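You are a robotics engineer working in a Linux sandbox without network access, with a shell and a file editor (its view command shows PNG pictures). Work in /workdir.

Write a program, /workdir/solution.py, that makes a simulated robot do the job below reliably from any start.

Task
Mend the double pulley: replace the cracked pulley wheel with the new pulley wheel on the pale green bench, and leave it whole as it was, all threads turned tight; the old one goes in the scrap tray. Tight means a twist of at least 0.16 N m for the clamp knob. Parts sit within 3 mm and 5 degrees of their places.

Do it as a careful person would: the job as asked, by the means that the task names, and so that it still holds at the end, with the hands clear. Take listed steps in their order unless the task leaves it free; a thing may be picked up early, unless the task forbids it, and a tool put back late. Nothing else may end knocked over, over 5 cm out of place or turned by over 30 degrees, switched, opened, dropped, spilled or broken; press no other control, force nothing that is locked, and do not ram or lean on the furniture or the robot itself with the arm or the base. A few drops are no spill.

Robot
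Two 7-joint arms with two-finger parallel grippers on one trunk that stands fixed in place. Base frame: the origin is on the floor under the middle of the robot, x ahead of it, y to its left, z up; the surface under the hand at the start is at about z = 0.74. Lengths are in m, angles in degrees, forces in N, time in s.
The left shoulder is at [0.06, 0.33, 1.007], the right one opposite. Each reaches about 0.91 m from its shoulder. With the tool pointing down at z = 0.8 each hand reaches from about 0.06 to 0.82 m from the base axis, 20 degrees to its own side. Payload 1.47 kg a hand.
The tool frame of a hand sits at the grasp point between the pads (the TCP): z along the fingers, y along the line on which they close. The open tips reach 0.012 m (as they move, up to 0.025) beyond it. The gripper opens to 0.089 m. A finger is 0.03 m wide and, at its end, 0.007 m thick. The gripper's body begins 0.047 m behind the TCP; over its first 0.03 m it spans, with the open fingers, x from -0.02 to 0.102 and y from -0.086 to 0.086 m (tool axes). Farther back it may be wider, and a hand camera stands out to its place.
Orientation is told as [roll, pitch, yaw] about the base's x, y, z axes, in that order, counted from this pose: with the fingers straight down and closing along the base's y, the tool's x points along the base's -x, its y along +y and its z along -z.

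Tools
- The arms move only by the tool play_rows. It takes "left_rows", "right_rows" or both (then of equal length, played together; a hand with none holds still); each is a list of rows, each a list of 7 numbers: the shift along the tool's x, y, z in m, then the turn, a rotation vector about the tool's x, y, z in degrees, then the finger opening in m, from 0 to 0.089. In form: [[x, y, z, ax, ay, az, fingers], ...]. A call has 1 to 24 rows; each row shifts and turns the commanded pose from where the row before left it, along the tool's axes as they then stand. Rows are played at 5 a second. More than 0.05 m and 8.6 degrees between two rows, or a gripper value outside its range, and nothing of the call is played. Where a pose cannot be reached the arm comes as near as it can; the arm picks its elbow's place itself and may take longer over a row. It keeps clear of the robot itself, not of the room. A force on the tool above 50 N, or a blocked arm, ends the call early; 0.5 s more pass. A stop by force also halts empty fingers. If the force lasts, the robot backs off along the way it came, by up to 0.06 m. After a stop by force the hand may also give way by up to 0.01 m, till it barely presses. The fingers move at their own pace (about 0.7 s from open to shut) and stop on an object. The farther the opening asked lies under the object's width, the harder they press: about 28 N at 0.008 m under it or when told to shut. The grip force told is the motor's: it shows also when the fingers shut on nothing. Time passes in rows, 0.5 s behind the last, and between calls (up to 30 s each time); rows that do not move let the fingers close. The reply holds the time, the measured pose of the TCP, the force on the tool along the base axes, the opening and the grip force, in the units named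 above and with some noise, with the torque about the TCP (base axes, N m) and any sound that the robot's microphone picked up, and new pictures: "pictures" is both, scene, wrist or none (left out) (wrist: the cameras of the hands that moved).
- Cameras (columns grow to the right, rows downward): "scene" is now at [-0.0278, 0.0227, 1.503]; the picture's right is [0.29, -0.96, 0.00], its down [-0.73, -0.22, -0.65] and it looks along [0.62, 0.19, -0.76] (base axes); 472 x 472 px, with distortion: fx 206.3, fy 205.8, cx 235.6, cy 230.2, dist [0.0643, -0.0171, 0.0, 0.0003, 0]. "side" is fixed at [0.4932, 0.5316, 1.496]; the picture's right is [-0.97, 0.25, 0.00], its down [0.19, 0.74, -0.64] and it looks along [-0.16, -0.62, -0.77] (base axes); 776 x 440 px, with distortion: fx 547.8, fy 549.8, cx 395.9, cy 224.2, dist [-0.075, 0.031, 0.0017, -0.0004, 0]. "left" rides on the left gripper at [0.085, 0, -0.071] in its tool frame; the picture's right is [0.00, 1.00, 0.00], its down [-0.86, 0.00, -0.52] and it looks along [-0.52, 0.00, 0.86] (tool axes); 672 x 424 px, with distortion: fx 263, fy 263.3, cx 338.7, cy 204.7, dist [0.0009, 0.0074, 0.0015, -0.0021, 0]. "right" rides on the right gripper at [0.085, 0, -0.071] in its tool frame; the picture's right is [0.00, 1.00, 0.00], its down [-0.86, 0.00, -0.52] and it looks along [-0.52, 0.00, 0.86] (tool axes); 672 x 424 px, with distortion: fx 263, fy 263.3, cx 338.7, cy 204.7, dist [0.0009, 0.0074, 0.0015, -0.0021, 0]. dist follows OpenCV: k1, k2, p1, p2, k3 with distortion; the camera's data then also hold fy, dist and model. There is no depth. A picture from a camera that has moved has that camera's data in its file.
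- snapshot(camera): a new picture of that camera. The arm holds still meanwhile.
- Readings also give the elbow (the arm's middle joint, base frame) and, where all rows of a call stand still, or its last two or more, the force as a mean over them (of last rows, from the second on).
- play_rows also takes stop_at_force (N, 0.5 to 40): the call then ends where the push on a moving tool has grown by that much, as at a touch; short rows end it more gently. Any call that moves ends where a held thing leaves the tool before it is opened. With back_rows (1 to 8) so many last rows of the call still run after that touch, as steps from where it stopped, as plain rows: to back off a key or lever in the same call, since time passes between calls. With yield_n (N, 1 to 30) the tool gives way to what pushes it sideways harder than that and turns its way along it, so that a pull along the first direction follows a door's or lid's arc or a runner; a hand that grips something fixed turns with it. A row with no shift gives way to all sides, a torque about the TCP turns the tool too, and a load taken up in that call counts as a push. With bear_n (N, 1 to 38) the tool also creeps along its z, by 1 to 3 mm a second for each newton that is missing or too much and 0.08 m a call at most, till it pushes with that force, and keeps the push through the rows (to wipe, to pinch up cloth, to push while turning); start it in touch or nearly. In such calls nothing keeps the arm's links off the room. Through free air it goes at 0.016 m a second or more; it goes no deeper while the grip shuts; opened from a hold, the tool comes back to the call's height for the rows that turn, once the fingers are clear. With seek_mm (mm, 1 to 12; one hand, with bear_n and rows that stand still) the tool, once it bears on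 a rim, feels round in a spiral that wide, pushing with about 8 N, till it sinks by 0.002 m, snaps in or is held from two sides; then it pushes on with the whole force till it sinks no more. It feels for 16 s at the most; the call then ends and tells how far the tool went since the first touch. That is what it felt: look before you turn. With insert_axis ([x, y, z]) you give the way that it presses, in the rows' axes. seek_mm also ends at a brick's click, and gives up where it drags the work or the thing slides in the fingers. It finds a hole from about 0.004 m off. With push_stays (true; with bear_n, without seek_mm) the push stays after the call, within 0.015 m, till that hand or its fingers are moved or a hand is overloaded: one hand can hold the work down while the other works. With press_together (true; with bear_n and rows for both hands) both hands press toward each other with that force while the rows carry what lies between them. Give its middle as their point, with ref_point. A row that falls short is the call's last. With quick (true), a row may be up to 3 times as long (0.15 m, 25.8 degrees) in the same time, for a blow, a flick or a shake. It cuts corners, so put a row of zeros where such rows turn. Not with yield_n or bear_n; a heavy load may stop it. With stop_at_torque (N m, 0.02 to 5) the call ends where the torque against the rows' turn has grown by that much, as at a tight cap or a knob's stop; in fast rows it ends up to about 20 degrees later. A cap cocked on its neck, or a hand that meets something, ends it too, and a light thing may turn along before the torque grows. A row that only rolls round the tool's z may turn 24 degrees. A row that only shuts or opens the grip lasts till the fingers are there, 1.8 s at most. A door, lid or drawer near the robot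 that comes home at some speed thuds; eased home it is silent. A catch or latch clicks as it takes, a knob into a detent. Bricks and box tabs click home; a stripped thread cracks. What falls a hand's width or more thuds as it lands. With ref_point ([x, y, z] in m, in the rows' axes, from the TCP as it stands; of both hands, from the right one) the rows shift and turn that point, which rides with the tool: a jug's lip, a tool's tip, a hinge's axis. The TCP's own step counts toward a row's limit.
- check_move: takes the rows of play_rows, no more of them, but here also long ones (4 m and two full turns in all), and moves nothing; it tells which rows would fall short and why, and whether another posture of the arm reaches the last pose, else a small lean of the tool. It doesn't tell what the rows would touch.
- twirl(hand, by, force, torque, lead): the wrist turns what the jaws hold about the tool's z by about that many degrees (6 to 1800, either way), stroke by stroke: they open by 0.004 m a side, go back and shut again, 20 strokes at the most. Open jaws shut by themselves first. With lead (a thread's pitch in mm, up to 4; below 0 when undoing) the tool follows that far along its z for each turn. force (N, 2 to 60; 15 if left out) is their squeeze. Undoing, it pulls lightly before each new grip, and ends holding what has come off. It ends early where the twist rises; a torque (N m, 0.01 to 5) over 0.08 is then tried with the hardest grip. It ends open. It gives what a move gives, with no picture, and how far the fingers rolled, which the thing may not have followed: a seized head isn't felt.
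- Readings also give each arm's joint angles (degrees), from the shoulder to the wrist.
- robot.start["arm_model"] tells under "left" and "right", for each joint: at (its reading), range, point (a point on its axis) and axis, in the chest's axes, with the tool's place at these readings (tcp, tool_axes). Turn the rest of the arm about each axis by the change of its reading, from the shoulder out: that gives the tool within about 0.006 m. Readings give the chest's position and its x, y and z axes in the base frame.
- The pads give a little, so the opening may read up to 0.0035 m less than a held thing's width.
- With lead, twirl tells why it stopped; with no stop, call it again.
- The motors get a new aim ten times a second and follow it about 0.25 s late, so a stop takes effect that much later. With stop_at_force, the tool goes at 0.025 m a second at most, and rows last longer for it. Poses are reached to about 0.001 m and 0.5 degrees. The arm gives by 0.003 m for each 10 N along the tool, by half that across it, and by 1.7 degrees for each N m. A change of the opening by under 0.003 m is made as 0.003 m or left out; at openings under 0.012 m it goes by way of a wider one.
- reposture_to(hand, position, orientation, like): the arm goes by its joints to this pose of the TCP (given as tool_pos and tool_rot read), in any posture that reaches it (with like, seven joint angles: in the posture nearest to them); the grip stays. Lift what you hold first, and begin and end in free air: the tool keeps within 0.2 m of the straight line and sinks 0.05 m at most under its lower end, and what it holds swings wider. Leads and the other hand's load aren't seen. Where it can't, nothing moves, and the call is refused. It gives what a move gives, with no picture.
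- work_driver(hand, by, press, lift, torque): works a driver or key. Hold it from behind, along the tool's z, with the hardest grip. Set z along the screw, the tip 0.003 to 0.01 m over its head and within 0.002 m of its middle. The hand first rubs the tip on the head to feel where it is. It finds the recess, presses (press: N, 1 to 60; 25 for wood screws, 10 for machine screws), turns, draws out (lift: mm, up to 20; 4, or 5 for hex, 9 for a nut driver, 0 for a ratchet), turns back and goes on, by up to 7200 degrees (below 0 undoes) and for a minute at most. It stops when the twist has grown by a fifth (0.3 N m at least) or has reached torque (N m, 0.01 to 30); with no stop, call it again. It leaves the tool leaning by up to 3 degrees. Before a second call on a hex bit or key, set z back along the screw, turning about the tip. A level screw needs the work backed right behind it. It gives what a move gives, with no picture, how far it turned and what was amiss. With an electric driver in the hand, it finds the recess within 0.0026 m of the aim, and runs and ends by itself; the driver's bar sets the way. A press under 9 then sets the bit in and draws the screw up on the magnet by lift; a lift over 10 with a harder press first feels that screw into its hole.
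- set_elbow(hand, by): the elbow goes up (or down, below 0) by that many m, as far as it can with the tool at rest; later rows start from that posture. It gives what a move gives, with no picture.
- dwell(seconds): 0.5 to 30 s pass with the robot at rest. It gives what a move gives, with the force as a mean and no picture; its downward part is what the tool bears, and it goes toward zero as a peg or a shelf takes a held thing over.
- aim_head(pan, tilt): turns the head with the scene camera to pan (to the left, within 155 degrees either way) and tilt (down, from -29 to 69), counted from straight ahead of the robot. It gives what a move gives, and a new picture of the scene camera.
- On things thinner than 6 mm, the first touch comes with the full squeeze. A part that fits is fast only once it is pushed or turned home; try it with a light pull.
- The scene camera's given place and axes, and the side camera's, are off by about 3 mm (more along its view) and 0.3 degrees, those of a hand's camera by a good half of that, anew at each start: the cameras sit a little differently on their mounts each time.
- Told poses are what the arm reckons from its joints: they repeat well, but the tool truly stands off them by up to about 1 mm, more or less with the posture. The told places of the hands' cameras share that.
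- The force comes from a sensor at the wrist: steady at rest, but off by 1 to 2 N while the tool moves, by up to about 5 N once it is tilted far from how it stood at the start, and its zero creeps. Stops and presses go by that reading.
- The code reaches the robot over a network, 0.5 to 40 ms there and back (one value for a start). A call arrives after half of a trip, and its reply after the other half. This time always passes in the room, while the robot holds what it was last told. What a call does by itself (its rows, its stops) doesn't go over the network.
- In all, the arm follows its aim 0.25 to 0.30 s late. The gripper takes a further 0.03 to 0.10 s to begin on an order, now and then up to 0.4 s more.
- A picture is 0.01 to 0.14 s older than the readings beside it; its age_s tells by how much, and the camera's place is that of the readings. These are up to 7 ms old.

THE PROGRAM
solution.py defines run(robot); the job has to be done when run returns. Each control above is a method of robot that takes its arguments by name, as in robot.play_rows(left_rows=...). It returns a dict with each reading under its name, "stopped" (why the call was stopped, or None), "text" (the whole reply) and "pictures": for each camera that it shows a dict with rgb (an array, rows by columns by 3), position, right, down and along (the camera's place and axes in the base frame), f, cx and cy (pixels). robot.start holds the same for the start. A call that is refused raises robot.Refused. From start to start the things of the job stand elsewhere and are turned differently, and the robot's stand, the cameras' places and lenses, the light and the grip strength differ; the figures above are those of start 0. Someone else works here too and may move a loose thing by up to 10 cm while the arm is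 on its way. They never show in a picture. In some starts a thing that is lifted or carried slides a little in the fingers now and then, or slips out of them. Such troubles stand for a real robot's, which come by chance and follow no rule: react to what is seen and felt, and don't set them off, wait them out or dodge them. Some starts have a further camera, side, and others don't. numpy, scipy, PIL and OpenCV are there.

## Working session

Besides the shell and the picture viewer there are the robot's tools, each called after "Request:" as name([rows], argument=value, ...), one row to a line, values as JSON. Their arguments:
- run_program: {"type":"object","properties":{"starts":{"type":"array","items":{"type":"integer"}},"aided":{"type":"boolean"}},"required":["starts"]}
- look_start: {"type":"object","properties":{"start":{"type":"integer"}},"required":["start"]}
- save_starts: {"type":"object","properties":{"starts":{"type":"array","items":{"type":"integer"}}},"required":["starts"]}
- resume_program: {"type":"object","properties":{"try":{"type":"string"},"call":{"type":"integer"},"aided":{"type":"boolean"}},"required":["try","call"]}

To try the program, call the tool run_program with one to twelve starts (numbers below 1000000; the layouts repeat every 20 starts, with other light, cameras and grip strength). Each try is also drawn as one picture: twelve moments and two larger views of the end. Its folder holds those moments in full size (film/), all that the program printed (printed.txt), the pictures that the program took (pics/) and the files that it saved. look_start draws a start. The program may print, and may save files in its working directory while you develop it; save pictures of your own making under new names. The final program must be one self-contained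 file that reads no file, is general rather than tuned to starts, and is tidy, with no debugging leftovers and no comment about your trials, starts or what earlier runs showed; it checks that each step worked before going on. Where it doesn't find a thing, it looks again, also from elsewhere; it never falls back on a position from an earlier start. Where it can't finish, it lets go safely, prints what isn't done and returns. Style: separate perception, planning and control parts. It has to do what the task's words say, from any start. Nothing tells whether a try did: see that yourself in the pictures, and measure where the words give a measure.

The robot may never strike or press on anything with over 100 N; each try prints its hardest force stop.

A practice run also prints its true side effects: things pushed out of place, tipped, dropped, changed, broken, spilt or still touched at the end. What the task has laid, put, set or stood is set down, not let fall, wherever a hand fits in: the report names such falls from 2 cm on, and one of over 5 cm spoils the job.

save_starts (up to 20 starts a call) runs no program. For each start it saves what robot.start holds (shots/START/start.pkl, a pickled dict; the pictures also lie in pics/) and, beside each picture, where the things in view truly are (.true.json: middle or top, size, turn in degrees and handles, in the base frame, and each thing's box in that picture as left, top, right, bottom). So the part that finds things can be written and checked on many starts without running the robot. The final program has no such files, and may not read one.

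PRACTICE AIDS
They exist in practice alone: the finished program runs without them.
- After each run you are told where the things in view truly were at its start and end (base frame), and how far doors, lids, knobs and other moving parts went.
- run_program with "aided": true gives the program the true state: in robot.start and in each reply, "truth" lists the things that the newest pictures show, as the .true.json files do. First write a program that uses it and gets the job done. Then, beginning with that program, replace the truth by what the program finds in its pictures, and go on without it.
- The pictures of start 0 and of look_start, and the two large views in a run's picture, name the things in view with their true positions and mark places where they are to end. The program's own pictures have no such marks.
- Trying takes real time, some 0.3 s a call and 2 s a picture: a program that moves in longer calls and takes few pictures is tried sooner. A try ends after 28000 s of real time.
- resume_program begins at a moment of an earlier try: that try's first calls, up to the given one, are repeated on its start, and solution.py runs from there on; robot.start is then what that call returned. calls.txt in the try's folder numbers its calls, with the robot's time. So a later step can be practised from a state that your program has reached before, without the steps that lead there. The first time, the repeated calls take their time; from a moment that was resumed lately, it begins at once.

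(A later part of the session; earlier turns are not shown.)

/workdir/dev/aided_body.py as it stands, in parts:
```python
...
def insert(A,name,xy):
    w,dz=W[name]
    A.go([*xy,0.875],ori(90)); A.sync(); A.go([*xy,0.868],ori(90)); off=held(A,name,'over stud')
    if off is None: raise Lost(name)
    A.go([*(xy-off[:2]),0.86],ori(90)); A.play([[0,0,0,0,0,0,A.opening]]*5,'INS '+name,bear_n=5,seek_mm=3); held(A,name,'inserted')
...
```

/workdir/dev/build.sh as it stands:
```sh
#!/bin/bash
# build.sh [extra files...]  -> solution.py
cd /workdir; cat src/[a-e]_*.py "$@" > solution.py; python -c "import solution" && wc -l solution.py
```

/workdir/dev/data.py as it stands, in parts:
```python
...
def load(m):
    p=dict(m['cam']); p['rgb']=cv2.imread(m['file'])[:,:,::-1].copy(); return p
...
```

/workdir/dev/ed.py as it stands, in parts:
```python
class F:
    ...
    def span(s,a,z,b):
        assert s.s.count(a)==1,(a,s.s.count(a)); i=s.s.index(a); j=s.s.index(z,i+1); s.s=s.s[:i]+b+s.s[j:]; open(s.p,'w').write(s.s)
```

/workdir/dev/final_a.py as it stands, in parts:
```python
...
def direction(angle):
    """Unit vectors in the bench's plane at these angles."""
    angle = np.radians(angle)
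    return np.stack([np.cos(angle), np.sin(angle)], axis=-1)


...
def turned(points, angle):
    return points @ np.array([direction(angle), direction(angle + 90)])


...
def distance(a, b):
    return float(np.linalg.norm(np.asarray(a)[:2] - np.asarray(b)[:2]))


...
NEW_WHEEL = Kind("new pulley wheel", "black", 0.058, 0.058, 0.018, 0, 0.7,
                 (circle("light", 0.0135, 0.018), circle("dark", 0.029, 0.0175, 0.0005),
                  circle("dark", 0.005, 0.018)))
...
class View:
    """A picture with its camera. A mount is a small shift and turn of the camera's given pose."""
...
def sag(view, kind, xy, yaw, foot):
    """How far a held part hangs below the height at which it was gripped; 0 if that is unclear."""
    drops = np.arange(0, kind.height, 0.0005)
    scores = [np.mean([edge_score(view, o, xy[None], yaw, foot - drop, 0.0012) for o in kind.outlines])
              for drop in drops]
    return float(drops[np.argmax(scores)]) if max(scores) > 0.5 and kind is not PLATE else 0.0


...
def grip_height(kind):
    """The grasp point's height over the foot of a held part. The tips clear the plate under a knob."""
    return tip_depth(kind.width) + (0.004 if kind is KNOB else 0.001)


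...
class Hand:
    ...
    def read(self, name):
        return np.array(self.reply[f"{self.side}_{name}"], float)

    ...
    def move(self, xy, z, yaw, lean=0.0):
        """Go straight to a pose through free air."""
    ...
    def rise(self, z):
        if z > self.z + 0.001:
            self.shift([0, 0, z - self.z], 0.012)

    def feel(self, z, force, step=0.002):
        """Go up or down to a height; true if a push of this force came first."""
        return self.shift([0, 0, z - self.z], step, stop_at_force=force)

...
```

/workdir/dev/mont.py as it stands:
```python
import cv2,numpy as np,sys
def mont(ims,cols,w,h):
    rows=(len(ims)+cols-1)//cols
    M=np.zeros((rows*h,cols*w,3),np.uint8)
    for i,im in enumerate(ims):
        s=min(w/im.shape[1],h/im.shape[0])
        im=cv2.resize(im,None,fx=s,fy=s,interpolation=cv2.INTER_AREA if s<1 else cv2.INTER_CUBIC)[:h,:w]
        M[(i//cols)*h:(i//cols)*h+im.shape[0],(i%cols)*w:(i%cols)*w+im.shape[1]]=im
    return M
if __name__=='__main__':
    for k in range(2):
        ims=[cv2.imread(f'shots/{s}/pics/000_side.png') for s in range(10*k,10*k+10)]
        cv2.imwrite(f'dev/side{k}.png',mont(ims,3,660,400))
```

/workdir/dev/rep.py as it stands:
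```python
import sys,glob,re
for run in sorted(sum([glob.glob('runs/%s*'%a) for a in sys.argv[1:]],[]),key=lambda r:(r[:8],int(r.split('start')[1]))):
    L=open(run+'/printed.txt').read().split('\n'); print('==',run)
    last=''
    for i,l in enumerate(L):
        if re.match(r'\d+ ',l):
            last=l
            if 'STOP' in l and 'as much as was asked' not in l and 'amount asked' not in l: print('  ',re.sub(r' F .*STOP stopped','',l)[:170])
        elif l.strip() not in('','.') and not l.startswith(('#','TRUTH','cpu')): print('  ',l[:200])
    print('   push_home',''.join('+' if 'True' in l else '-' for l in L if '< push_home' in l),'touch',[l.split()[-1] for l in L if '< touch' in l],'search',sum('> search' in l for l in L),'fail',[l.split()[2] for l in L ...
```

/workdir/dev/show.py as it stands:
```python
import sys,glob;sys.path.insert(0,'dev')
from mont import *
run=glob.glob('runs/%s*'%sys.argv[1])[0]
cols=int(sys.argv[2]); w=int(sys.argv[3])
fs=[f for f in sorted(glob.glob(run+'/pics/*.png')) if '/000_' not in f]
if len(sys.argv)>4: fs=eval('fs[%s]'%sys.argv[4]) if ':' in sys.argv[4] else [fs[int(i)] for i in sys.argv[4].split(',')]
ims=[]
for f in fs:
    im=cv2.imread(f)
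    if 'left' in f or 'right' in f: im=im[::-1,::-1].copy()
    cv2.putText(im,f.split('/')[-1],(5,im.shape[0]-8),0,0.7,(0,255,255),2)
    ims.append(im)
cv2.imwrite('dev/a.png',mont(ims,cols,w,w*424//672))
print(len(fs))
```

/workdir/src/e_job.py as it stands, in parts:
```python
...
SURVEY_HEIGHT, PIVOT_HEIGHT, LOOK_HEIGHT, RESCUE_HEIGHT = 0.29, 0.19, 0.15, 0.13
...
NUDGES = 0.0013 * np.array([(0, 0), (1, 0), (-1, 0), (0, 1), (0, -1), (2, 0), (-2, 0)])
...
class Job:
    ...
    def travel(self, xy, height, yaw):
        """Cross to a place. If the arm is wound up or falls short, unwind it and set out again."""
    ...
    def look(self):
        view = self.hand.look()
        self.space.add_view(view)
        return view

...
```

View /workdir/dev/a.png

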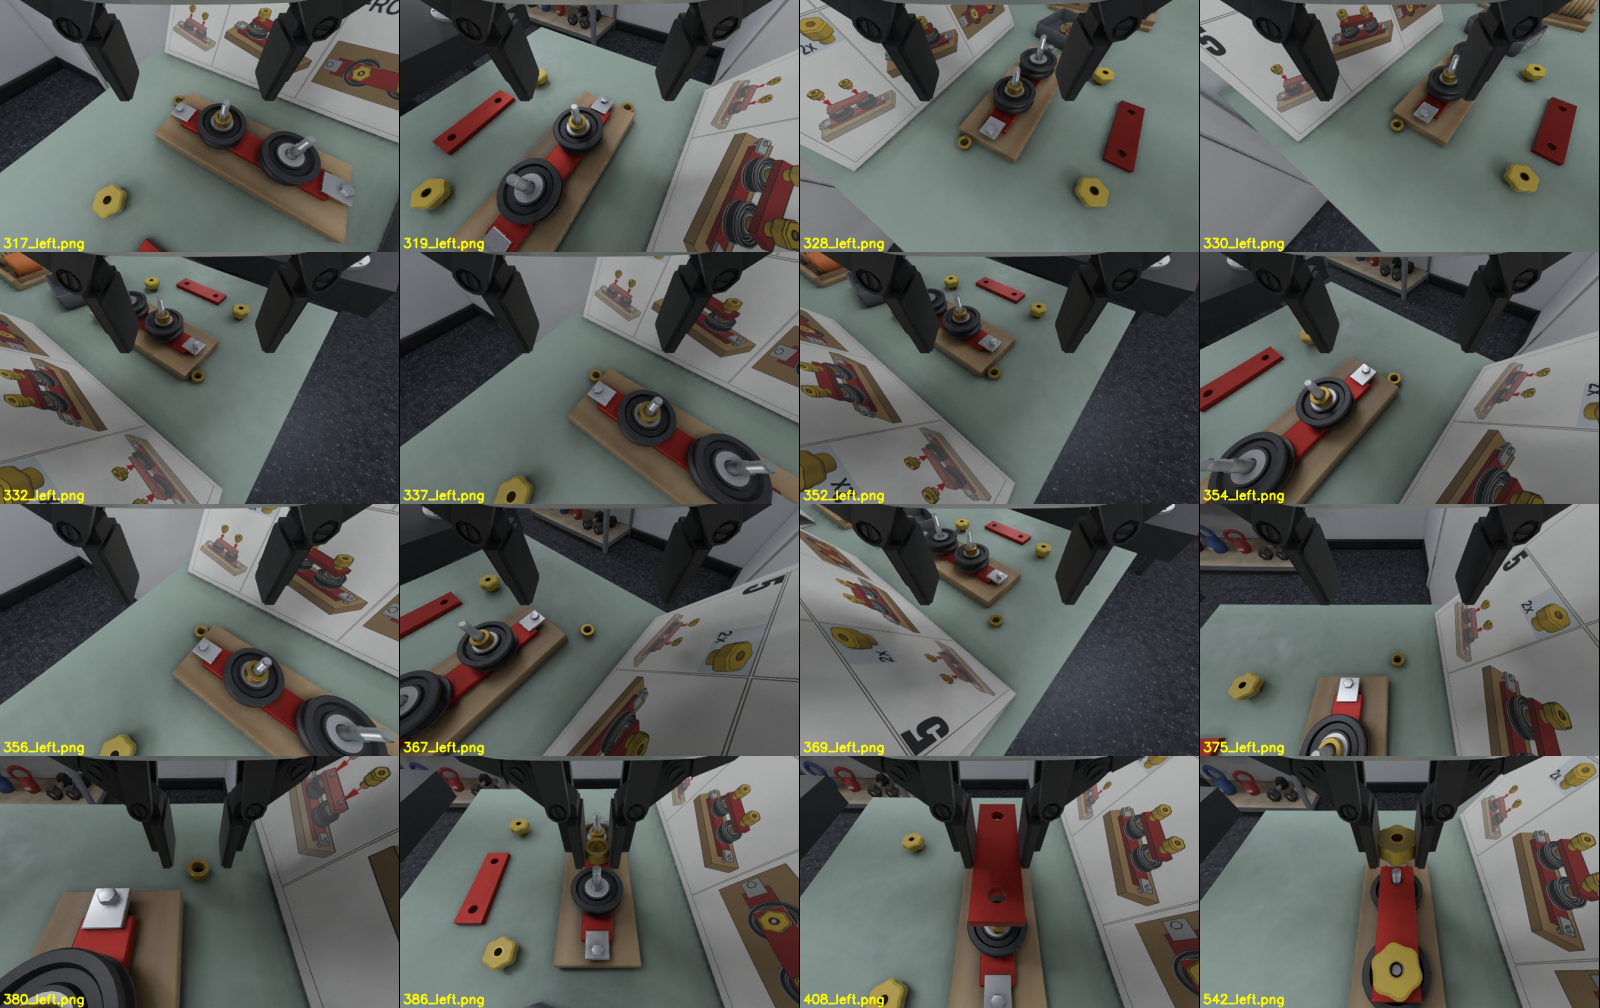

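Request:
run_program(starts=[70,71,72,73,74,75,76,77,78,79])

```text
start 70: the program ran to its end; ended at 850 s after 525 calls; force stops 0; side effects: none; picture: runs/027_start70/film.png
truly, at the start (base frame, m): cover plate middle [0.52, 0.13, 0.802], turned -90.0 degrees; pulley wheel middle [0.52, 0.17, 0.779], turned -90.0 degrees; pulley wheel middle [0.545, 0.306, 0.749], turned -99.0 degrees; clamp knob middle [0.52, 0.17, 0.817], turned -90.0 degrees; clamp knob middle [0.52, 0.09, 0.817], turned -90.0 degrees; cracked pulley wheel middle [0.52, 0.09, 0.779], turned -90.0 degrees; scrap tray top [0.455, -0.047, 0.744], turned -120.0 degrees; ribbed roller middle [0.48, -0.225, 0.768], turned -90.0 degrees; ribbed roller middle [0.402, -0.225, 0.768], turned -90.0 degrees; scrap tray middle [0.455, -0.047, 0.755], turned -120.0 degrees; smooth roller middle [0.558, -0.225, 0.768], turned -90.0 degrees; knobbly roller middle [0.48, -0.295, 0.768], turned -90.0 degrees; knobbly roller middle [0.402, -0.295, 0.768], turned -90.0 degrees; ribbed roller middle [0.558, -0.295, 0.768], turned -90.0 degrees; knobbly roller middle [0.48, -0.365, 0.768], turned -90.0 degrees; ribbed roller middle [0.402, -0.365, 0.768], turned -90.0 degrees
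truly, at the end (base frame, m): cover plate middle [0.52, 0.13, 0.802], turned -89.0 degrees; pulley wheel middle [0.52, 0.17, 0.779], turned -90.0 degrees; pulley wheel middle [0.52, 0.09, 0.779], turned -99.0 degrees; clamp knob middle [0.52, 0.17, 0.817], turned 99.0 degrees; clamp knob middle [0.52, 0.09, 0.817], turned 99.0 degrees; cracked pulley wheel middle [0.455, -0.046, 0.753], turned -120.0 degrees; scrap tray top [0.455, -0.047, 0.744], turned -120.0 degrees; ribbed roller middle [0.402, -0.365, 0.768], turned -90.0 degrees; knobbly roller middle [0.402, -0.295, 0.768], turned -90.0 degrees; keeper rail middle [0.32, -0.53, 0.747], turned -92.0 degrees; keeper rail middle [0.372, -0.53, 0.747], turned -88.0 degrees; knobbly roller middle [0.48, -0.365, 0.768], turned -90.0 degrees; knobbly roller middle [0.48, -0.295, 0.768], turned -90.0 degrees; ribbed roller middle [0.402, -0.225, 0.768], turned -90.0 degrees; roller frame middle [0.515, -0.53, 0.766], turned -90.0 degrees; knobbly roller middle [0.558, -0.365, 0.768], turned -90.0 degrees
A clamp knob bears 0.23 N m, 0.1 mm from its seat.
A clamp knob bears 0.23 N m, 0.3 mm from its seat.
The pulley is mended.

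start 71: the program ran to its end; ended at 819 s after 510 calls; force stops 0; side effects: none; picture: runs/027_start71/film.png
truly, at the start (base frame, m): cover plate middle [0.52, -0.02, 0.802], turned -90.0 degrees; pulley wheel middle [0.52, 0.02, 0.779], turned -90.0 degrees; pulley wheel middle [0.359, -0.071, 0.749], turned -177.0 degrees; clamp knob middle [0.52, 0.02, 0.817], turned -90.0 degrees; clamp knob middle [0.52, -0.06, 0.817], turned -90.0 degrees; cracked pulley wheel middle [0.52, -0.06, 0.779], turned -90.0 degrees; scrap tray top [0.426, -0.248, 0.744], turned -87.0 degrees; scrap tray middle [0.426, -0.248, 0.755], turned -87.0 degrees; ribbed roller middle [0.402, -0.375, 0.768], turned -90.0 degrees; ribbed roller middle [0.48, -0.375, 0.768], turned -90.0 degrees; knobbly roller middle [0.402, -0.445, 0.768], turned -90.0 degrees; smooth roller middle [0.558, -0.375, 0.768], turned -90.0 degrees; knobbly roller middle [0.48, -0.445, 0.768], turned -90.0 degrees; ribbed roller middle [0.558, -0.445, 0.768], turned -90.0 degrees; ribbed roller middle [0.402, -0.515, 0.768], turned -90.0 degrees; knobbly roller middle [0.48, -0.515, 0.768], turned -90.0 degrees
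truly, at the end (base frame, m): cover plate middle [0.52, -0.02, 0.802], turned -90.0 degrees; pulley wheel middle [0.52, 0.02, 0.779], turned -90.0 degrees; pulley wheel middle [0.52, -0.06, 0.779], turned -177.0 degrees; clamp knob middle [0.52, 0.02, 0.817], turned 100.0 degrees; clamp knob middle [0.52, -0.06, 0.817], turned 101.0 degrees; cracked pulley wheel middle [0.426, -0.247, 0.753], turned -88.0 degrees; scrap tray top [0.426, -0.248, 0.744], turned -87.0 degrees; knobbly roller middle [0.402, -0.445, 0.768], turned -90.0 degrees; ribbed roller middle [0.402, -0.375, 0.768], turned -90.0 degrees; ribbed roller middle [0.402, -0.515, 0.768], turned -90.0 degrees; knobbly roller middle [0.48, -0.445, 0.768], turned -90.0 degrees; ribbed roller middle [0.48, -0.375, 0.768], turned -90.0 degrees; knobbly roller middle [0.48, -0.515, 0.768], turned -90.0 degrees; scrap tray middle [0.426, -0.248, 0.755], turned -87.0 degrees; ribbed roller middle [0.558, -0.445, 0.768], turned -90.0 degrees; smooth roller middle [0.558, -0.375, 0.768], turned -90.0 degrees
A clamp knob bears 0.23 N m, 0.3 mm from its seat.
A clamp knob bears 0.22 N m, 0.2 mm from its seat.
The pulley is mended.

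start 72: the program ran to its end; ended at 817 s after 480 calls; force stops 0; side effects: none; picture: runs/027_start72/film.png
truly, at the start (base frame, m): cover plate middle [0.52, 0.18, 0.802], turned -90.0 degrees; pulley wheel middle [0.52, 0.22, 0.779], turned -90.0 degrees; pulley wheel middle [0.39, 0.312, 0.749], turned -70.0 degrees; clamp knob middle [0.52, 0.22, 0.817], turned -90.0 degrees; clamp knob middle [0.52, 0.14, 0.817], turned -90.0 degrees; cracked pulley wheel middle [0.52, 0.14, 0.779], turned -90.0 degrees; scrap tray top [0.399, 0.016, 0.744], turned -104.0 degrees; ribbed roller middle [0.48, -0.175, 0.768], turned -90.0 degrees; scrap tray middle [0.399, 0.016, 0.755], turned -104.0 degrees; ribbed roller middle [0.402, -0.175, 0.768], turned -90.0 degrees; smooth roller middle [0.558, -0.175, 0.768], turned -90.0 degrees; knobbly roller middle [0.48, -0.245, 0.768], turned -90.0 degrees; knobbly roller middle [0.402, -0.245, 0.768], turned -90.0 degrees; ribbed roller middle [0.558, -0.245, 0.768], turned -90.0 degrees; leaflet middle [0.7, 0.09, 0.873], turned -88.0 degrees; knobbly roller middle [0.48, -0.315, 0.768], turned -90.0 degrees
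truly, at the end (base frame, m): cover plate middle [0.52, 0.18, 0.802], turned -90.0 degrees; pulley wheel middle [0.52, 0.22, 0.779], turned -90.0 degrees; pulley wheel middle [0.52, 0.14, 0.779], turned -70.0 degrees; clamp knob middle [0.52, 0.22, 0.817], turned 100.0 degrees; clamp knob middle [0.52, 0.14, 0.817], turned 163.0 degrees; cracked pulley wheel middle [0.4, 0.018, 0.753], turned -106.0 degrees; scrap tray top [0.399, 0.016, 0.744], turned -104.0 degrees; keeper rail middle [0.32, -0.48, 0.747], turned -92.0 degrees; ribbed roller middle [0.402, -0.315, 0.768], turned -90.0 degrees; keeper rail middle [0.372, -0.48, 0.747], turned -88.0 degrees; knobbly roller middle [0.48, -0.315, 0.768], turned -90.0 degrees; knobbly roller middle [0.402, -0.245, 0.768], turned -90.0 degrees; roller frame middle [0.515, -0.48, 0.766], turned -90.0 degrees; knobbly roller middle [0.48, -0.245, 0.768], turned -90.0 degrees; knobbly roller middle [0.558, -0.315, 0.768], turned -90.0 degrees; ribbed roller middle [0.402, -0.175, 0.768], turned -90.0 degrees
A clamp knob bears 0.24 N m, 0.2 mm from its seat.
A clamp knob bears 0.22 N m, 0.2 mm from its seat.
The pulley is mended.

start 73: the program ran to its end; ended at 807 s after 504 calls; force stops 0; side effects: none; picture: runs/027_start73/film.png
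truly, at the start (base frame, m): cover plate middle [0.52, 0.03, 0.802], turned -90.0 degrees; pulley wheel middle [0.52, 0.07, 0.779], turned -90.0 degrees; pulley wheel middle [0.449, 0.224, 0.749], turned 82.0 degrees; clamp knob middle [0.52, 0.07, 0.817], turned -90.0 degrees; clamp knob middle [0.52, -0.01, 0.817], turned -90.0 degrees; cracked pulley wheel middle [0.52, -0.01, 0.779], turned -90.0 degrees; scrap tray top [0.391, -0.097, 0.744], turned -77.0 degrees; scrap tray middle [0.391, -0.097, 0.755], turned -77.0 degrees; ribbed roller middle [0.402, -0.325, 0.768], turned -90.0 degrees; ribbed roller middle [0.48, -0.325, 0.768], turned -90.0 degrees; knobbly roller middle [0.402, -0.395, 0.768], turned -90.0 degrees; smooth roller middle [0.558, -0.325, 0.768], turned -90.0 degrees; knobbly roller middle [0.48, -0.395, 0.768], turned -90.0 degrees; ribbed roller middle [0.558, -0.395, 0.768], turned -90.0 degrees; leaflet middle [0.725, -0.03, 0.873], turned -86.0 degrees; light switch rocker middle [0.833, 0.05, 1.143], turned to 7.0 degrees (shut -7.0, open 7.0)
truly, at the end (base frame, m): cover plate middle [0.52, 0.031, 0.802], turned -90.0 degrees; pulley wheel middle [0.52, 0.07, 0.779], turned -90.0 degrees; pulley wheel middle [0.52, -0.01, 0.779], turned 82.0 degrees; clamp knob middle [0.52, 0.07, 0.817], turned 100.0 degrees; clamp knob middle [0.52, -0.01, 0.817], turned 100.0 degrees; cracked pulley wheel middle [0.391, -0.096, 0.753], turned -77.0 degrees; scrap tray top [0.391, -0.097, 0.744], turned -77.0 degrees; knobbly roller middle [0.402, -0.395, 0.768], turned -90.0 degrees; ribbed roller middle [0.402, -0.465, 0.768], turned -90.0 degrees; ribbed roller middle [0.402, -0.325, 0.768], turned -90.0 degrees; knobbly roller middle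 [0.48, -0.395, 0.768], turned -90.0 degrees; knobbly roller middle [0.48, -0.465, 0.768], turned -90.0 degrees; ribbed roller middle [0.48, -0.325, 0.768], turned -90.0 degrees; ribbed roller middle [0.558, -0.395, 0.768], turned -90.0 degrees; knobbly roller middle [0.558, -0.465, 0.768], turned -90.0 degrees; keeper rail middle [0.32, -0.63, 0.747], turned -92.0 degrees
truly, parts that move: light switch rocker turns from -7 (shut) to 7 (open) degrees: 7 at the start, 7 to 7 on the way, 7 at the end
A clamp knob bears 0.22 N m, 0.0 mm from its seat.
A clamp knob bears 0.23 N m, 0.0 mm from its seat.
The pulley is mended.

start 74: the program ran to its end; ended at 530 s after 326 calls; force stops 0; side effects: none; picture: runs/027_start74/film.png
truly, at the start (base frame, m): cover plate middle [0.47, 0.08, 0.802], turned -90.0 degrees; pulley wheel middle [0.47, 0.12, 0.779], turned -90.0 degrees; pulley wheel middle [0.361, 0.267, 0.749], turned 62.0 degrees; clamp knob middle [0.47, 0.12, 0.817], turned -90.0 degrees; clamp knob middle [0.47, 0.04, 0.817], turned -90.0 degrees; cracked pulley wheel middle [0.47, 0.04, 0.779], turned -90.0 degrees; scrap tray top [0.338, -0.115, 0.744], turned -81.0 degrees; scrap tray middle [0.338, -0.115, 0.755], turned -81.0 degrees; ribbed roller middle [0.43, -0.275, 0.768], turned -90.0 degrees; smooth roller middle [0.508, -0.275, 0.768], turned -90.0 degrees; ribbed roller middle [0.352, -0.275, 0.768], turned -90.0 degrees; leaflet middle [0.658, 0.033, 0.873], turned -93.0 degrees; knobbly roller middle [0.43, -0.345, 0.768], turned -90.0 degrees; ribbed roller middle [0.508, -0.345, 0.768], turned -90.0 degrees; knobbly roller middle [0.352, -0.345, 0.768], turned -90.0 degrees; knobbly roller middle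 [0.43, -0.415, 0.768], turned -90.0 degrees
truly, at the end (base frame, m): cover plate middle [0.365, 0.074, 0.744], turned -90.0 degrees; pulley wheel middle [0.47, 0.12, 0.779], turned -90.0 degrees; pulley wheel middle [0.384, 0.256, 0.749], turned 66.0 degrees; brass spacer middle [0.468, 0.25, 0.745], turned -89.0 degrees; clamp knob middle [0.328, 0.182, 0.75], turned 90.0 degrees; clamp knob middle [0.468, -0.094, 0.75], turned 90.0 degrees; cracked pulley wheel middle [0.338, -0.115, 0.753], turned -82.0 degrees; scrap tray top [0.338, -0.115, 0.744], turned -81.0 degrees; ribbed roller middle [0.352, -0.415, 0.768], turned -90.0 degrees; knobbly roller middle [0.352, -0.345, 0.768], turned -90.0 degrees; knobbly roller middle [0.43, -0.415, 0.768], turned -90.0 degrees; knobbly roller middle [0.43, -0.345, 0.768], turned -90.0 degrees; ribbed roller middle [0.352, -0.275, 0.768], turned -90.0 degrees; ribbed roller middle [0.43, -0.275, 0.768], turned -90.0 degrees; knobbly roller middle [0.508, -0.415, 0.768], turned -90.0 degrees; ribbed roller middle [0.508, -0.345, 0.768], turned -90.0 degrees
Stopped: the new pulley wheel could not be put in its place. Not done: fit the new wheel; put back the spacer and the plate; screw both knobs tight.

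start 75: the program ran to its end; ended at 985 s after 574 calls; force stops 0; side effects: none; picture: runs/027_start75/film.png
truly, at the start (base frame, m): cover plate middle [0.52, 0.13, 0.802], turned -90.0 degrees; pulley wheel middle [0.52, 0.17, 0.779], turned -90.0 degrees; pulley wheel middle [0.342, 0.281, 0.749], turned 86.0 degrees; clamp knob middle [0.52, 0.17, 0.817], turned -90.0 degrees; clamp knob middle [0.52, 0.09, 0.817], turned -90.0 degrees; cracked pulley wheel middle [0.52, 0.09, 0.779], turned -90.0 degrees; scrap tray top [0.393, -0.024, 0.744], turned -87.0 degrees; scrap tray middle [0.393, -0.024, 0.755], turned -87.0 degrees; ribbed roller middle [0.402, -0.225, 0.768], turned -90.0 degrees; ribbed roller middle [0.48, -0.225, 0.768], turned -90.0 degrees; smooth roller middle [0.558, -0.225, 0.768], turned -90.0 degrees; knobbly roller middle [0.402, -0.295, 0.768], turned -90.0 degrees; knobbly roller middle [0.48, -0.295, 0.768], turned -90.0 degrees; ribbed roller middle [0.558, -0.295, 0.768], turned -90.0 degrees; ribbed roller middle [0.402, -0.365, 0.768], turned -90.0 degrees; leaflet middle [0.709, 0.146, 0.873], turned -85.0 degrees
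truly, at the end (base frame, m): cover plate middle [0.52, 0.131, 0.802], turned -90.0 degrees; pulley wheel middle [0.52, 0.17, 0.779], turned -90.0 degrees; pulley wheel middle [0.52, 0.09, 0.779], turned 86.0 degrees; clamp knob middle [0.52, 0.17, 0.817], turned 99.0 degrees; clamp knob middle [0.52, 0.09, 0.817], turned 100.0 degrees; cracked pulley wheel middle [0.393, -0.023, 0.753], turned -88.0 degrees; scrap tray top [0.393, -0.024, 0.744], turned -87.0 degrees; ribbed roller middle [0.402, -0.365, 0.768], turned -90.0 degrees; knobbly roller middle [0.402, -0.295, 0.768], turned -90.0 degrees; keeper rail middle [0.32, -0.53, 0.747], turned -92.0 degrees; knobbly roller middle [0.48, -0.365, 0.768], turned -90.0 degrees; keeper rail middle [0.372, -0.53, 0.747], turned -88.0 degrees; knobbly roller middle [0.48, -0.295, 0.768], turned -90.0 degrees; ribbed roller middle [0.402, -0.225, 0.768], turned -90.0 degrees; roller frame middle [0.515, -0.53, 0.766], turned -90.0 degrees; knobbly roller middle [0.558, -0.365, 0.768], turned -90.0 degrees
The cover plate slipped out of the fingers.
The cover plate slipped out of the fingers.
A clamp knob bears 0.24 N m, 0.0 mm from its seat.
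A clamp knob bears 0.24 N m, 0.1 mm from its seat.
The pulley is mended.

start 76: the program ran to its end; ended at 837 s after 514 calls; force stops 0; side effects: none; picture: runs/027_start76/film.png
truly, at the start (base frame, m): cover plate middle [0.57, 0.03, 0.802], turned -90.0 degrees; pulley wheel middle [0.57, 0.07, 0.779], turned -90.0 degrees; pulley wheel middle [0.491, 0.203, 0.749], turned 174.0 degrees; clamp knob middle [0.57, 0.07, 0.817], turned -90.0 degrees; clamp knob middle [0.57, -0.01, 0.817], turned -90.0 degrees; cracked pulley wheel middle [0.57, -0.01, 0.779], turned -90.0 degrees; scrap tray top [0.52, -0.197, 0.744], turned -76.0 degrees; ribbed roller middle [0.452, -0.325, 0.768], turned -90.0 degrees; scrap tray middle [0.52, -0.197, 0.755], turned -76.0 degrees; ribbed roller middle [0.53, -0.325, 0.768], turned -90.0 degrees; knobbly roller middle [0.452, -0.395, 0.768], turned -90.0 degrees; leaflet middle [0.79, 0.011, 0.873], turned -89.0 degrees; knobbly roller middle [0.53, -0.395, 0.768], turned -90.0 degrees
truly, at the end (base frame, m): cover plate middle [0.571, 0.03, 0.802], turned -90.0 degrees; pulley wheel middle [0.57, 0.07, 0.779], turned -90.0 degrees; pulley wheel middle [0.57, -0.01, 0.779], turned 174.0 degrees; clamp knob middle [0.57, 0.07, 0.817], turned 99.0 degrees; clamp knob middle [0.57, -0.01, 0.817], turned 39.0 degrees; cracked pulley wheel middle [0.521, -0.199, 0.753], turned -75.0 degrees; scrap tray top [0.52, -0.197, 0.744], turned -76.0 degrees; knobbly roller middle [0.452, -0.395, 0.768], turned -90.0 degrees; ribbed roller middle [0.452, -0.465, 0.768], turned -90.0 degrees; ribbed roller middle [0.452, -0.325, 0.768], turned -90.0 degrees; knobbly roller middle [0.53, -0.395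, 0.768], turned -90.0 degrees; knobbly roller middle [0.53, -0.465, 0.768], turned -90.0 degrees; ribbed roller middle [0.53, -0.325, 0.768], turned -90.0 degrees; keeper rail middle [0.37, -0.63, 0.747], turned -92.0 degrees; keeper rail middle [0.422, -0.63, 0.747], turned -88.0 degrees; ribbed roller middle [0.608, -0.395, 0.768], turned -90.0 degrees
truly, parts that move: light switch rocker turns from -7 (shut) to 7 (open) degrees: 7 at the start, 7 to 7 on the way, 7 at the end
A clamp knob bears 0.23 N m, 0.0 mm from its seat.
A clamp knob bears 0.25 N m, 0.3 mm from its seat.
The pulley is mended.

start 77: the program ran to its end; ended at 802 s after 492 calls; force stops 0; side effects: none; picture: runs/027_start77/film.png
truly, at the start (base frame, m): cover plate middle [0.47, 0.08, 0.802], turned -90.0 degrees; pulley wheel middle [0.47, 0.12, 0.779], turned -90.0 degrees; pulley wheel middle [0.481, 0.262, 0.749], turned 55.0 degrees; clamp knob middle [0.47, 0.12, 0.817], turned -90.0 degrees; clamp knob middle [0.47, 0.04, 0.817], turned -90.0 degrees; cracked pulley wheel middle [0.47, 0.04, 0.779], turned -90.0 degrees; scrap tray top [0.346, 0.193, 0.744], turned 22.0 degrees; scrap tray middle [0.346, 0.193, 0.755], turned 22.0 degrees; ribbed roller middle [0.352, -0.275, 0.768], turned -90.0 degrees; ribbed roller middle [0.43, -0.275, 0.768], turned -90.0 degrees; smooth roller middle [0.508, -0.275, 0.768], turned -90.0 degrees; knobbly roller middle [0.352, -0.345, 0.768], turned -90.0 degrees; knobbly roller middle [0.43, -0.345, 0.768], turned -90.0 degrees; leaflet middle [0.673, -0.011, 0.873], turned -84.0 degrees; ribbed roller middle [0.508, -0.345, 0.768], turned -90.0 degrees; light switch rocker middle [0.783, 0.1, 1.143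], turned to 7.0 degrees (shut -7.0, open 7.0)
truly, at the end (base frame, m): cover plate middle [0.47, 0.081, 0.802], turned -90.0 degrees; pulley wheel middle [0.47, 0.12, 0.779], turned -90.0 degrees; pulley wheel middle [0.47, 0.041, 0.779], turned 56.0 degrees; clamp knob middle [0.47, 0.12, 0.817], turned 102.0 degrees; clamp knob middle [0.47, 0.04, 0.817], turned 39.0 degrees; cracked pulley wheel middle [0.346, 0.192, 0.753], turned -158.0 degrees; scrap tray top [0.346, 0.193, 0.744], turned 22.0 degrees; ribbed roller middle [0.352, -0.415, 0.768], turned -90.0 degrees; knobbly roller middle [0.352, -0.345, 0.768], turned -90.0 degrees; knobbly roller middle [0.43, -0.415, 0.768], turned -90.0 degrees; scrap tray middle [0.346, 0.193, 0.755], turned 22.0 degrees; knobbly roller middle [0.43, -0.345, 0.768], turned -90.0 degrees; ribbed roller middle [0.352, -0.275, 0.768], turned -90.0 degrees; ribbed roller middle [0.43, -0.275, 0.768], turned -90.0 degrees; knobbly roller middle [0.508, -0.415, 0.768], turned -90.0 degrees; ribbed roller middle [0.508, -0.345, 0.768], turned -90.0 degrees
truly, parts that move: light switch rocker turns from -7 (shut) to 7 (open) degrees: 7 at the start, 7 to 7 on the way, 7 at the end
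A clamp knob bears 0.25 N m, 0.0 mm from its seat.
A clamp knob bears 0.22 N m, 0.1 mm from its seat.
The pulley is mended.

start 78: the program ran to its end; ended at 812 s after 485 calls; force stops 0; side effects: none; picture: runs/027_start78/film.png
truly, at the start (base frame, m): cover plate middle [0.47, 0.08, 0.802], turned -90.0 degrees; pulley wheel middle [0.47, 0.12, 0.779], turned -90.0 degrees; pulley wheel middle [0.475, 0.262, 0.749], turned 130.0 degrees; clamp knob middle [0.47, 0.12, 0.817], turned -90.0 degrees; clamp knob middle [0.47, 0.04, 0.817], turned -90.0 degrees; cracked pulley wheel middle [0.47, 0.04, 0.779], turned -90.0 degrees; scrap tray top [0.349, -0.113, 0.744], turned -81.0 degrees; scrap tray middle [0.349, -0.113, 0.755], turned -81.0 degrees; ribbed roller middle [0.352, -0.275, 0.768], turned -90.0 degrees; ribbed roller middle [0.43, -0.275, 0.768], turned -90.0 degrees; smooth roller middle [0.508, -0.275, 0.768], turned -90.0 degrees; knobbly roller middle [0.352, -0.345, 0.768], turned -90.0 degrees; knobbly roller middle [0.43, -0.345, 0.768], turned -90.0 degrees; ribbed roller middle [0.508, -0.345, 0.768], turned -90.0 degrees; light switch rocker middle [0.783, 0.1, 1.143], turned to 7.0 degrees (shut -7.0, open 7.0); leaflet middle [0.684, 0.064, 0.873], turned -90.0 degrees
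truly, at the end (base frame, m): cover plate middle [0.47, 0.08, 0.802], turned -89.0 degrees; pulley wheel middle [0.47, 0.12, 0.779], turned -90.0 degrees; pulley wheel middle [0.47, 0.04, 0.779], turned 131.0 degrees; clamp knob middle [0.47, 0.12, 0.817], turned 100.0 degrees; clamp knob middle [0.47, 0.04, 0.817], turned 101.0 degrees; cracked pulley wheel middle [0.35, -0.114, 0.753], turned -81.0 degrees; scrap tray top [0.349, -0.113, 0.744], turned -81.0 degrees; ribbed roller middle [0.352, -0.415, 0.768], turned -90.0 degrees; knobbly roller middle [0.352, -0.345, 0.768], turned -90.0 degrees; knobbly roller middle [0.43, -0.415, 0.768], turned -90.0 degrees; knobbly roller middle [0.43, -0.345, 0.768], turned -90.0 degrees; ribbed roller middle [0.352, -0.275, 0.768], turned -90.0 degrees; ribbed roller middle [0.43, -0.275, 0.768], turned -90.0 degrees; knobbly roller middle [0.508, -0.415, 0.768], turned -90.0 degrees; ribbed roller middle [0.508, -0.345, 0.768], turned -90.0 degrees; keeper rail middle [0.322, -0.58, 0.747], turned -88.0 degrees
truly, parts that move: light switch rocker turns from -7 (shut) to 7 (open) degrees: 7 at the start, 7 to 7 on the way, 7 at the end
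A clamp knob bears 0.23 N m, 0.1 mm from its seat.
A clamp knob bears 0.22 N m, 0.2 mm from its seat.
The pulley is mended.

start 79: the program ran to its end; ended at 807 s after 503 calls; force stops 0; side effects: none; picture: runs/027_start79/film.png
truly, at the start (base frame, m): cover plate middle [0.47, 0.13, 0.802], turned -90.0 degrees; pulley wheel middle [0.47, 0.17, 0.779], turned -90.0 degrees; pulley wheel middle [0.365, 0.176, 0.749], turned -121.0 degrees; clamp knob middle [0.47, 0.17, 0.817], turned -90.0 degrees; clamp knob middle [0.47, 0.09, 0.817], turned -90.0 degrees; cracked pulley wheel middle [0.47, 0.09, 0.779], turned -90.0 degrees; scrap tray top [0.317, -0.062, 0.744], turned -93.0 degrees; ribbed roller middle [0.43, -0.225, 0.768], turned -90.0 degrees; smooth roller middle [0.508, -0.225, 0.768], turned -90.0 degrees; ribbed roller middle [0.352, -0.225, 0.768], turned -90.0 degrees; scrap tray middle [0.317, -0.062, 0.755], turned -93.0 degrees; leaflet middle [0.664, 0.027, 0.873], turned -89.0 degrees; knobbly roller middle [0.43, -0.295, 0.768], turned -90.0 degrees; ribbed roller middle [0.508, -0.295, 0.768], turned -90.0 degrees; knobbly roller middle [0.352, -0.295, 0.768], turned -90.0 degrees; knobbly roller middle [0.43, -0.365, 0.768], turned -90.0 degrees
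truly, at the end (base frame, m): cover plate middle [0.47, 0.13, 0.802], turned -90.0 degrees; pulley wheel middle [0.47, 0.17, 0.779], turned -90.0 degrees; pulley wheel middle [0.47, 0.09, 0.779], turned -120.0 degrees; clamp knob middle [0.47, 0.17, 0.817], turned 99.0 degrees; clamp knob middle [0.47, 0.09, 0.817], turned 98.0 degrees; cracked pulley wheel middle [0.316, -0.061, 0.753], turned -94.0 degrees; scrap tray top [0.317, -0.062, 0.744], turned -93.0 degrees; ribbed roller middle [0.352, -0.365, 0.768], turned -90.0 degrees; knobbly roller middle [0.43, -0.365, 0.768], turned -90.0 degrees; knobbly roller middle [0.352, -0.295, 0.768], turned -90.0 degrees; keeper rail middle [0.322, -0.53, 0.747], turned -88.0 degrees; knobbly roller middle [0.43, -0.295, 0.768], turned -90.0 degrees; keeper rail middle [0.27, -0.53, 0.747], turned -92.0 degrees; knobbly roller middle [0.508, -0.365, 0.768], turned -90.0 degrees; roller frame middle [0.465, -0.53, 0.766], turned -90.0 degrees; ribbed roller middle [0.352, -0.225, 0.768], turned -90.0 degrees
A clamp knob bears 0.23 N m, 0.0 mm from its seat.
A clamp knob bears 0.25 N m, 0.1 mm from its seat.
The pulley is mended.
```

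```bash
cd /workdir && ls runs/027_start74/pics | grep png | tr '\n' ' '; python dev/show.py 027_start74 4 400 17:29
```

```text
000_left.png 000_right.png 000_scene.png 000_side.png 003_left.png 007_left.png 009_left.png 026_left.png 029_left.png 031_left.png 034_left.png 037_left.png 039_left.png 042_left.png 044_left.png 257_left.png 258_left.png 268_left.png 269_left.png 271_left.png 272_left.png 276_left.png 279_left.png 281_left.png 286_left.png 292_left.png 301_left.png 303_left.png 311_left.png 313_left.png 320_left.png 322_left.png 330_left.png 332_left.png 340_left.png 342_left.png 349_left.png 351_left.png 359_left.png 361_left.png 12
```

View /workdir/dev/a.png

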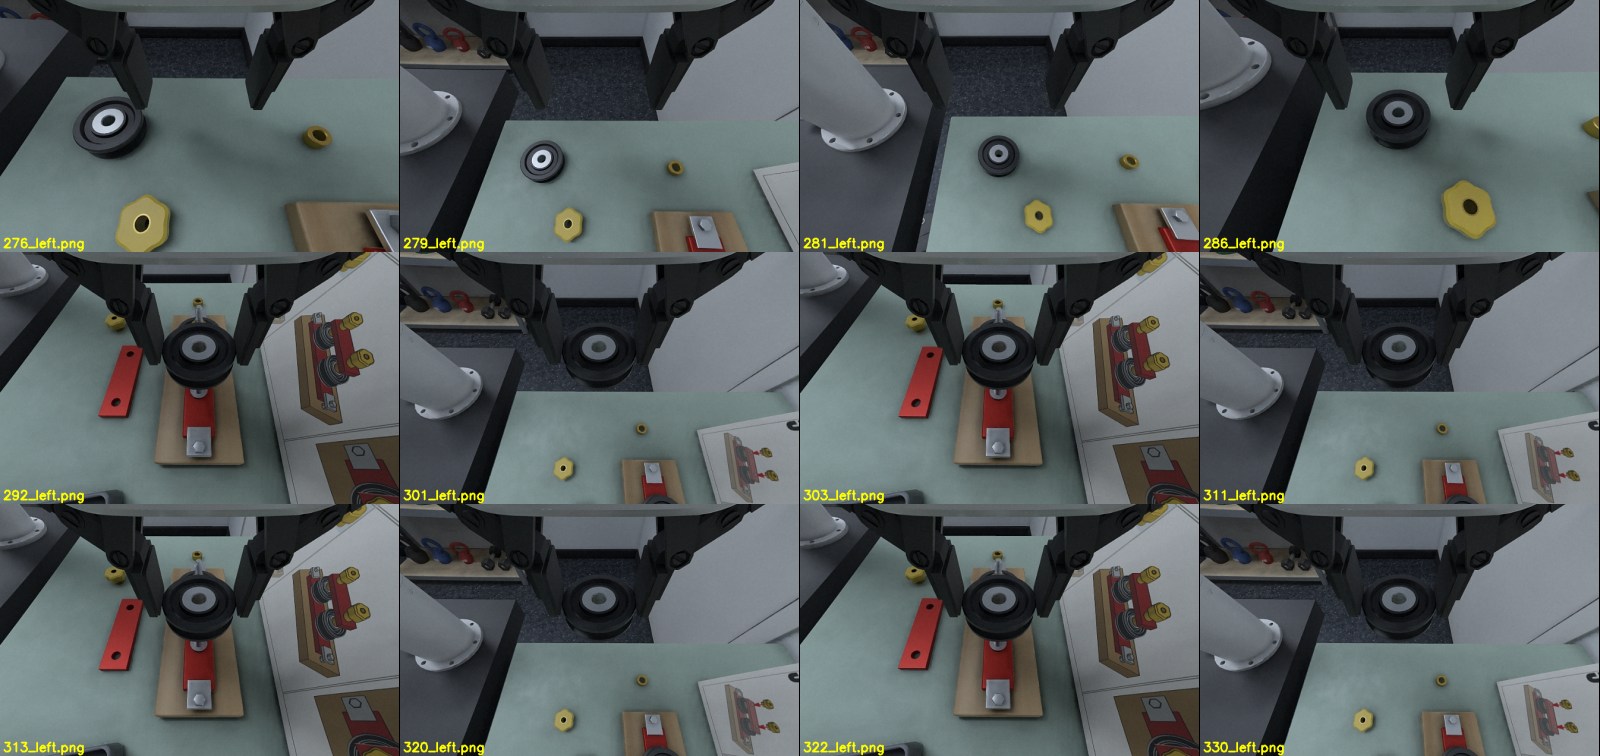

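```bash
cd /workdir && dev/build.sh dev/trace.py
```

```text
1438 solution.py
```

Request:
run_program(starts=[74], aided=true)

```text
start 74: the program ran to its end; ended at 810 s after 490 calls; force stops 0; side effects: none; picture: runs/028_start74/film.png
truly, at the start (base frame, m): cover plate middle [0.47, 0.08, 0.802], turned -90.0 degrees; pulley wheel middle [0.47, 0.12, 0.779], turned -90.0 degrees; pulley wheel middle [0.361, 0.267, 0.749], turned 62.0 degrees; clamp knob middle [0.47, 0.12, 0.817], turned -90.0 degrees; clamp knob middle [0.47, 0.04, 0.817], turned -90.0 degrees; cracked pulley wheel middle [0.47, 0.04, 0.779], turned -90.0 degrees; scrap tray top [0.338, -0.115, 0.744], turned -81.0 degrees; scrap tray middle [0.338, -0.115, 0.755], turned -81.0 degrees; ribbed roller middle [0.43, -0.275, 0.768], turned -90.0 degrees; smooth roller middle [0.508, -0.275, 0.768], turned -90.0 degrees; ribbed roller middle [0.352, -0.275, 0.768], turned -90.0 degrees; leaflet middle [0.658, 0.033, 0.873], turned -93.0 degrees; knobbly roller middle [0.43, -0.345, 0.768], turned -90.0 degrees; ribbed roller middle [0.508, -0.345, 0.768], turned -90.0 degrees; knobbly roller middle [0.352, -0.345, 0.768], turned -90.0 degrees; knobbly roller middle [0.43, -0.415, 0.768], turned -90.0 degrees
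truly, at the end (base frame, m): cover plate middle [0.47, 0.08, 0.802], turned -90.0 degrees; pulley wheel middle [0.47, 0.12, 0.779], turned -90.0 degrees; pulley wheel middle [0.47, 0.04, 0.779], turned 67.0 degrees; clamp knob middle [0.47, 0.12, 0.817], turned 101.0 degrees; clamp knob middle [0.47, 0.04, 0.817], turned 97.0 degrees; cracked pulley wheel middle [0.338, -0.114, 0.753], turned -82.0 degrees; scrap tray top [0.338, -0.115, 0.744], turned -81.0 degrees; ribbed roller middle [0.352, -0.415, 0.768], turned -90.0 degrees; knobbly roller middle [0.352, -0.345, 0.768], turned -90.0 degrees; knobbly roller middle [0.43, -0.415, 0.768], turned -90.0 degrees; knobbly roller middle [0.43, -0.345, 0.768], turned -90.0 degrees; ribbed roller middle [0.352, -0.275, 0.768], turned -90.0 degrees; ribbed roller middle [0.43, -0.275, 0.768], turned -90.0 degrees; knobbly roller middle [0.508, -0.415, 0.768], turned -90.0 degrees; ribbed roller middle [0.508, -0.345, 0.768], turned -90.0 degrees; keeper rail middle [0.322, -0.58, 0.747], turned -88.0 degrees
                                                                                                                                                                                                                                                                                                                                                                                                                                                                                                                                                                                                                                                                                                                                                                                                                                                                                                                                                                                                                                                                                                                                                                                                                                                                                                                                                                          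                                                                                                                                                                                                                                                                                                                                                                                                                                                                                                                                                                                                                                                                                                                                                                                                                                                                                                                                                                                                                                                                                                                                                                                                                        .
```

```bash
cd /workdir && python dev/rep.py 028; cat runs/027_start74/pics/292_left.json | head -c 700; echo; wc -l runs/027_start74/calls.txt; sed -n 286,303p runs/027_start74/calls.txt | tr '\n' ';'; python - <<'E'
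import json,numpy as np,cv2
exec(open('/workdir/dev/final_a.py').read())
for n in (292,303,351):
    d=json.load(open(f'/workdir/runs/027_start74/pics/{n}_left.json')); d['rgb']=cv2.imread(f'/workdir/runs/027_start74/pics/{n}_left.png')[:,:,::-1]
    v=View(d); z=d['position'][2]-.071
    print(n,z,sag(v,NEW_WHEEL,np.array([.47,.04]),90,z-grip_height(NEW_WHEEL)))
E
```

```text
== runs/028_start74
   A clamp knob bears 0.25 N m, 0.3 mm from its seat.
   A clamp knob bears 0.22 N m, 0.1 mm from its seat.
   The pulley is mended.
   push_home +++++ touch ['-0.0001', '-0.0003', '0.0003', '0.0001'] search 0 fail [] sag [1.0, 0.0, 0.0, 0.0, 0.5] tight ['0.25', '0.22']
{"position": [0.4703, -0.0475, 0.9289], "right": [-1.0, -0.0009, 0.0045], "down": [0.0015, 0.8569, 0.5156], "along": [-0.0043, 0.5156, -0.8569], "f": 263.0, "cx": 338.7, "cy": 204.7, "fy": 263.3, "dist": [0.0009, 0.0074, 0.0015, -0.0021, 0], "model": "radial", "age_s": 0.103}
326 runs/027_start74/calls.txt
286 463.6 s play_rows;287 464.4 s play_rows;288 467.0 s play_rows;289 467.8 s play_rows;290 470.5 s play_rows;291 471.4 s play_rows;292 474.2 s play_rows;293 475.3 s dwell;294 477.8 s play_rows;295 479.2 s play_rows;296 480.0 s play_rows;297 482.8 s play_rows;298 483.6 s play_rows;299 486.4 s play_rows;300 487.4 s play_rows;301 490.0 s play_rows;302 491.1 s dwell;303 493.6 s play_rows;292 0.8579 0.016
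303 0.8606 0.016
351 0.8592000000000001 0.014
```

```bash
cd /workdir && python - <<'E'
import sys; sys.path.insert(0,'dev'); from ed import F
F('e').span('''    def set_down(self, thing, xy, yaw, foot=0.0):''','''        thing.xy, thing.yaw, thing.foot, thing.on_stud = hand.xy, yaw, foot, False''','''    def slide(self, thing):
        """Look how far the held part has slid down in the fingers."""
        hand = self.hand
        xy = hand.xy + self.grip_offset * direction(hand.yaw)
        return sag(self.look(), thing.kind, xy, hand.yaw, hand.z - grip_height(thing.kind))

    def set_down(self, thing, xy, yaw, foot=0.0):
        """Lower the held part until it stands and let go. False if something seems to be in the way.

        An early touch is accepted if the part is seen to hang low, or if the place has been looked
        at since the last such touch and was found free.
        """
        hand = self.hand
        z = self.space.bench + foot + grip_height(thing.kind)
        self.travel(xy, 0.0, yaw)
        hand.move(xy, z + 0.045, yaw)
        touched = hand.feel(z + 0.012, 5, step=0.004) or hand.feel(z - 0.008, 3)
        early = hand.z > z + 0.006 and hand.z > z + 0.006 + self.slide(thing)
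        if not touched or (early and all(distance(xy, place) > 0.005 for place in self.doubted)):
            self.doubted.append(xy)
            hand.rise(self.space.bench + LOOK_HEIGHT)
            return False
        self.doubted.clear()
''')
F('e').rep('''        self.grip_offset = 0.0
''','''        self.grip_offset = 0.0
        self.doubted = []
''')
F('e').rep('''            slid = sag(self.look(), kind, hand.xy + xy - aim, yaw, hand.z - grip_height(kind)) > 0.004
            for nudge in () if slid else turned(NUDGES, yaw):
''','''            for nudge in () if self.slide(thing) > 0.004 else turned(NUDGES, yaw):
''')
F('c').rep('levels[best] + 0.016','levels[best] + 0.02')
E
cat > dev/x5.py <<'E'

_SHALLOW = {'cracked pulley wheel': [0.0135], 'new pulley wheel': [0.0135], 'clamp knob': [0.012, 0, 0.003], 'brass spacer': [0.006, 0.006], 'cover plate': [0.0045, 0.0045]}
_co = Job.close_on
def _close(self, thing, lift_to):
    q = _SHALLOW[thing.kind.name]; d = q.pop(0) if q else 0
    print('SHALLOW', thing.kind.name, d); thing.foot += d
    try: return _co(self, thing, lift_to + d)
    finally: thing.foot -= d
Job.close_on = _close
E
dev/build.sh dev/trace.py dev/x5.py
```

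```text
1461 solution.py
```

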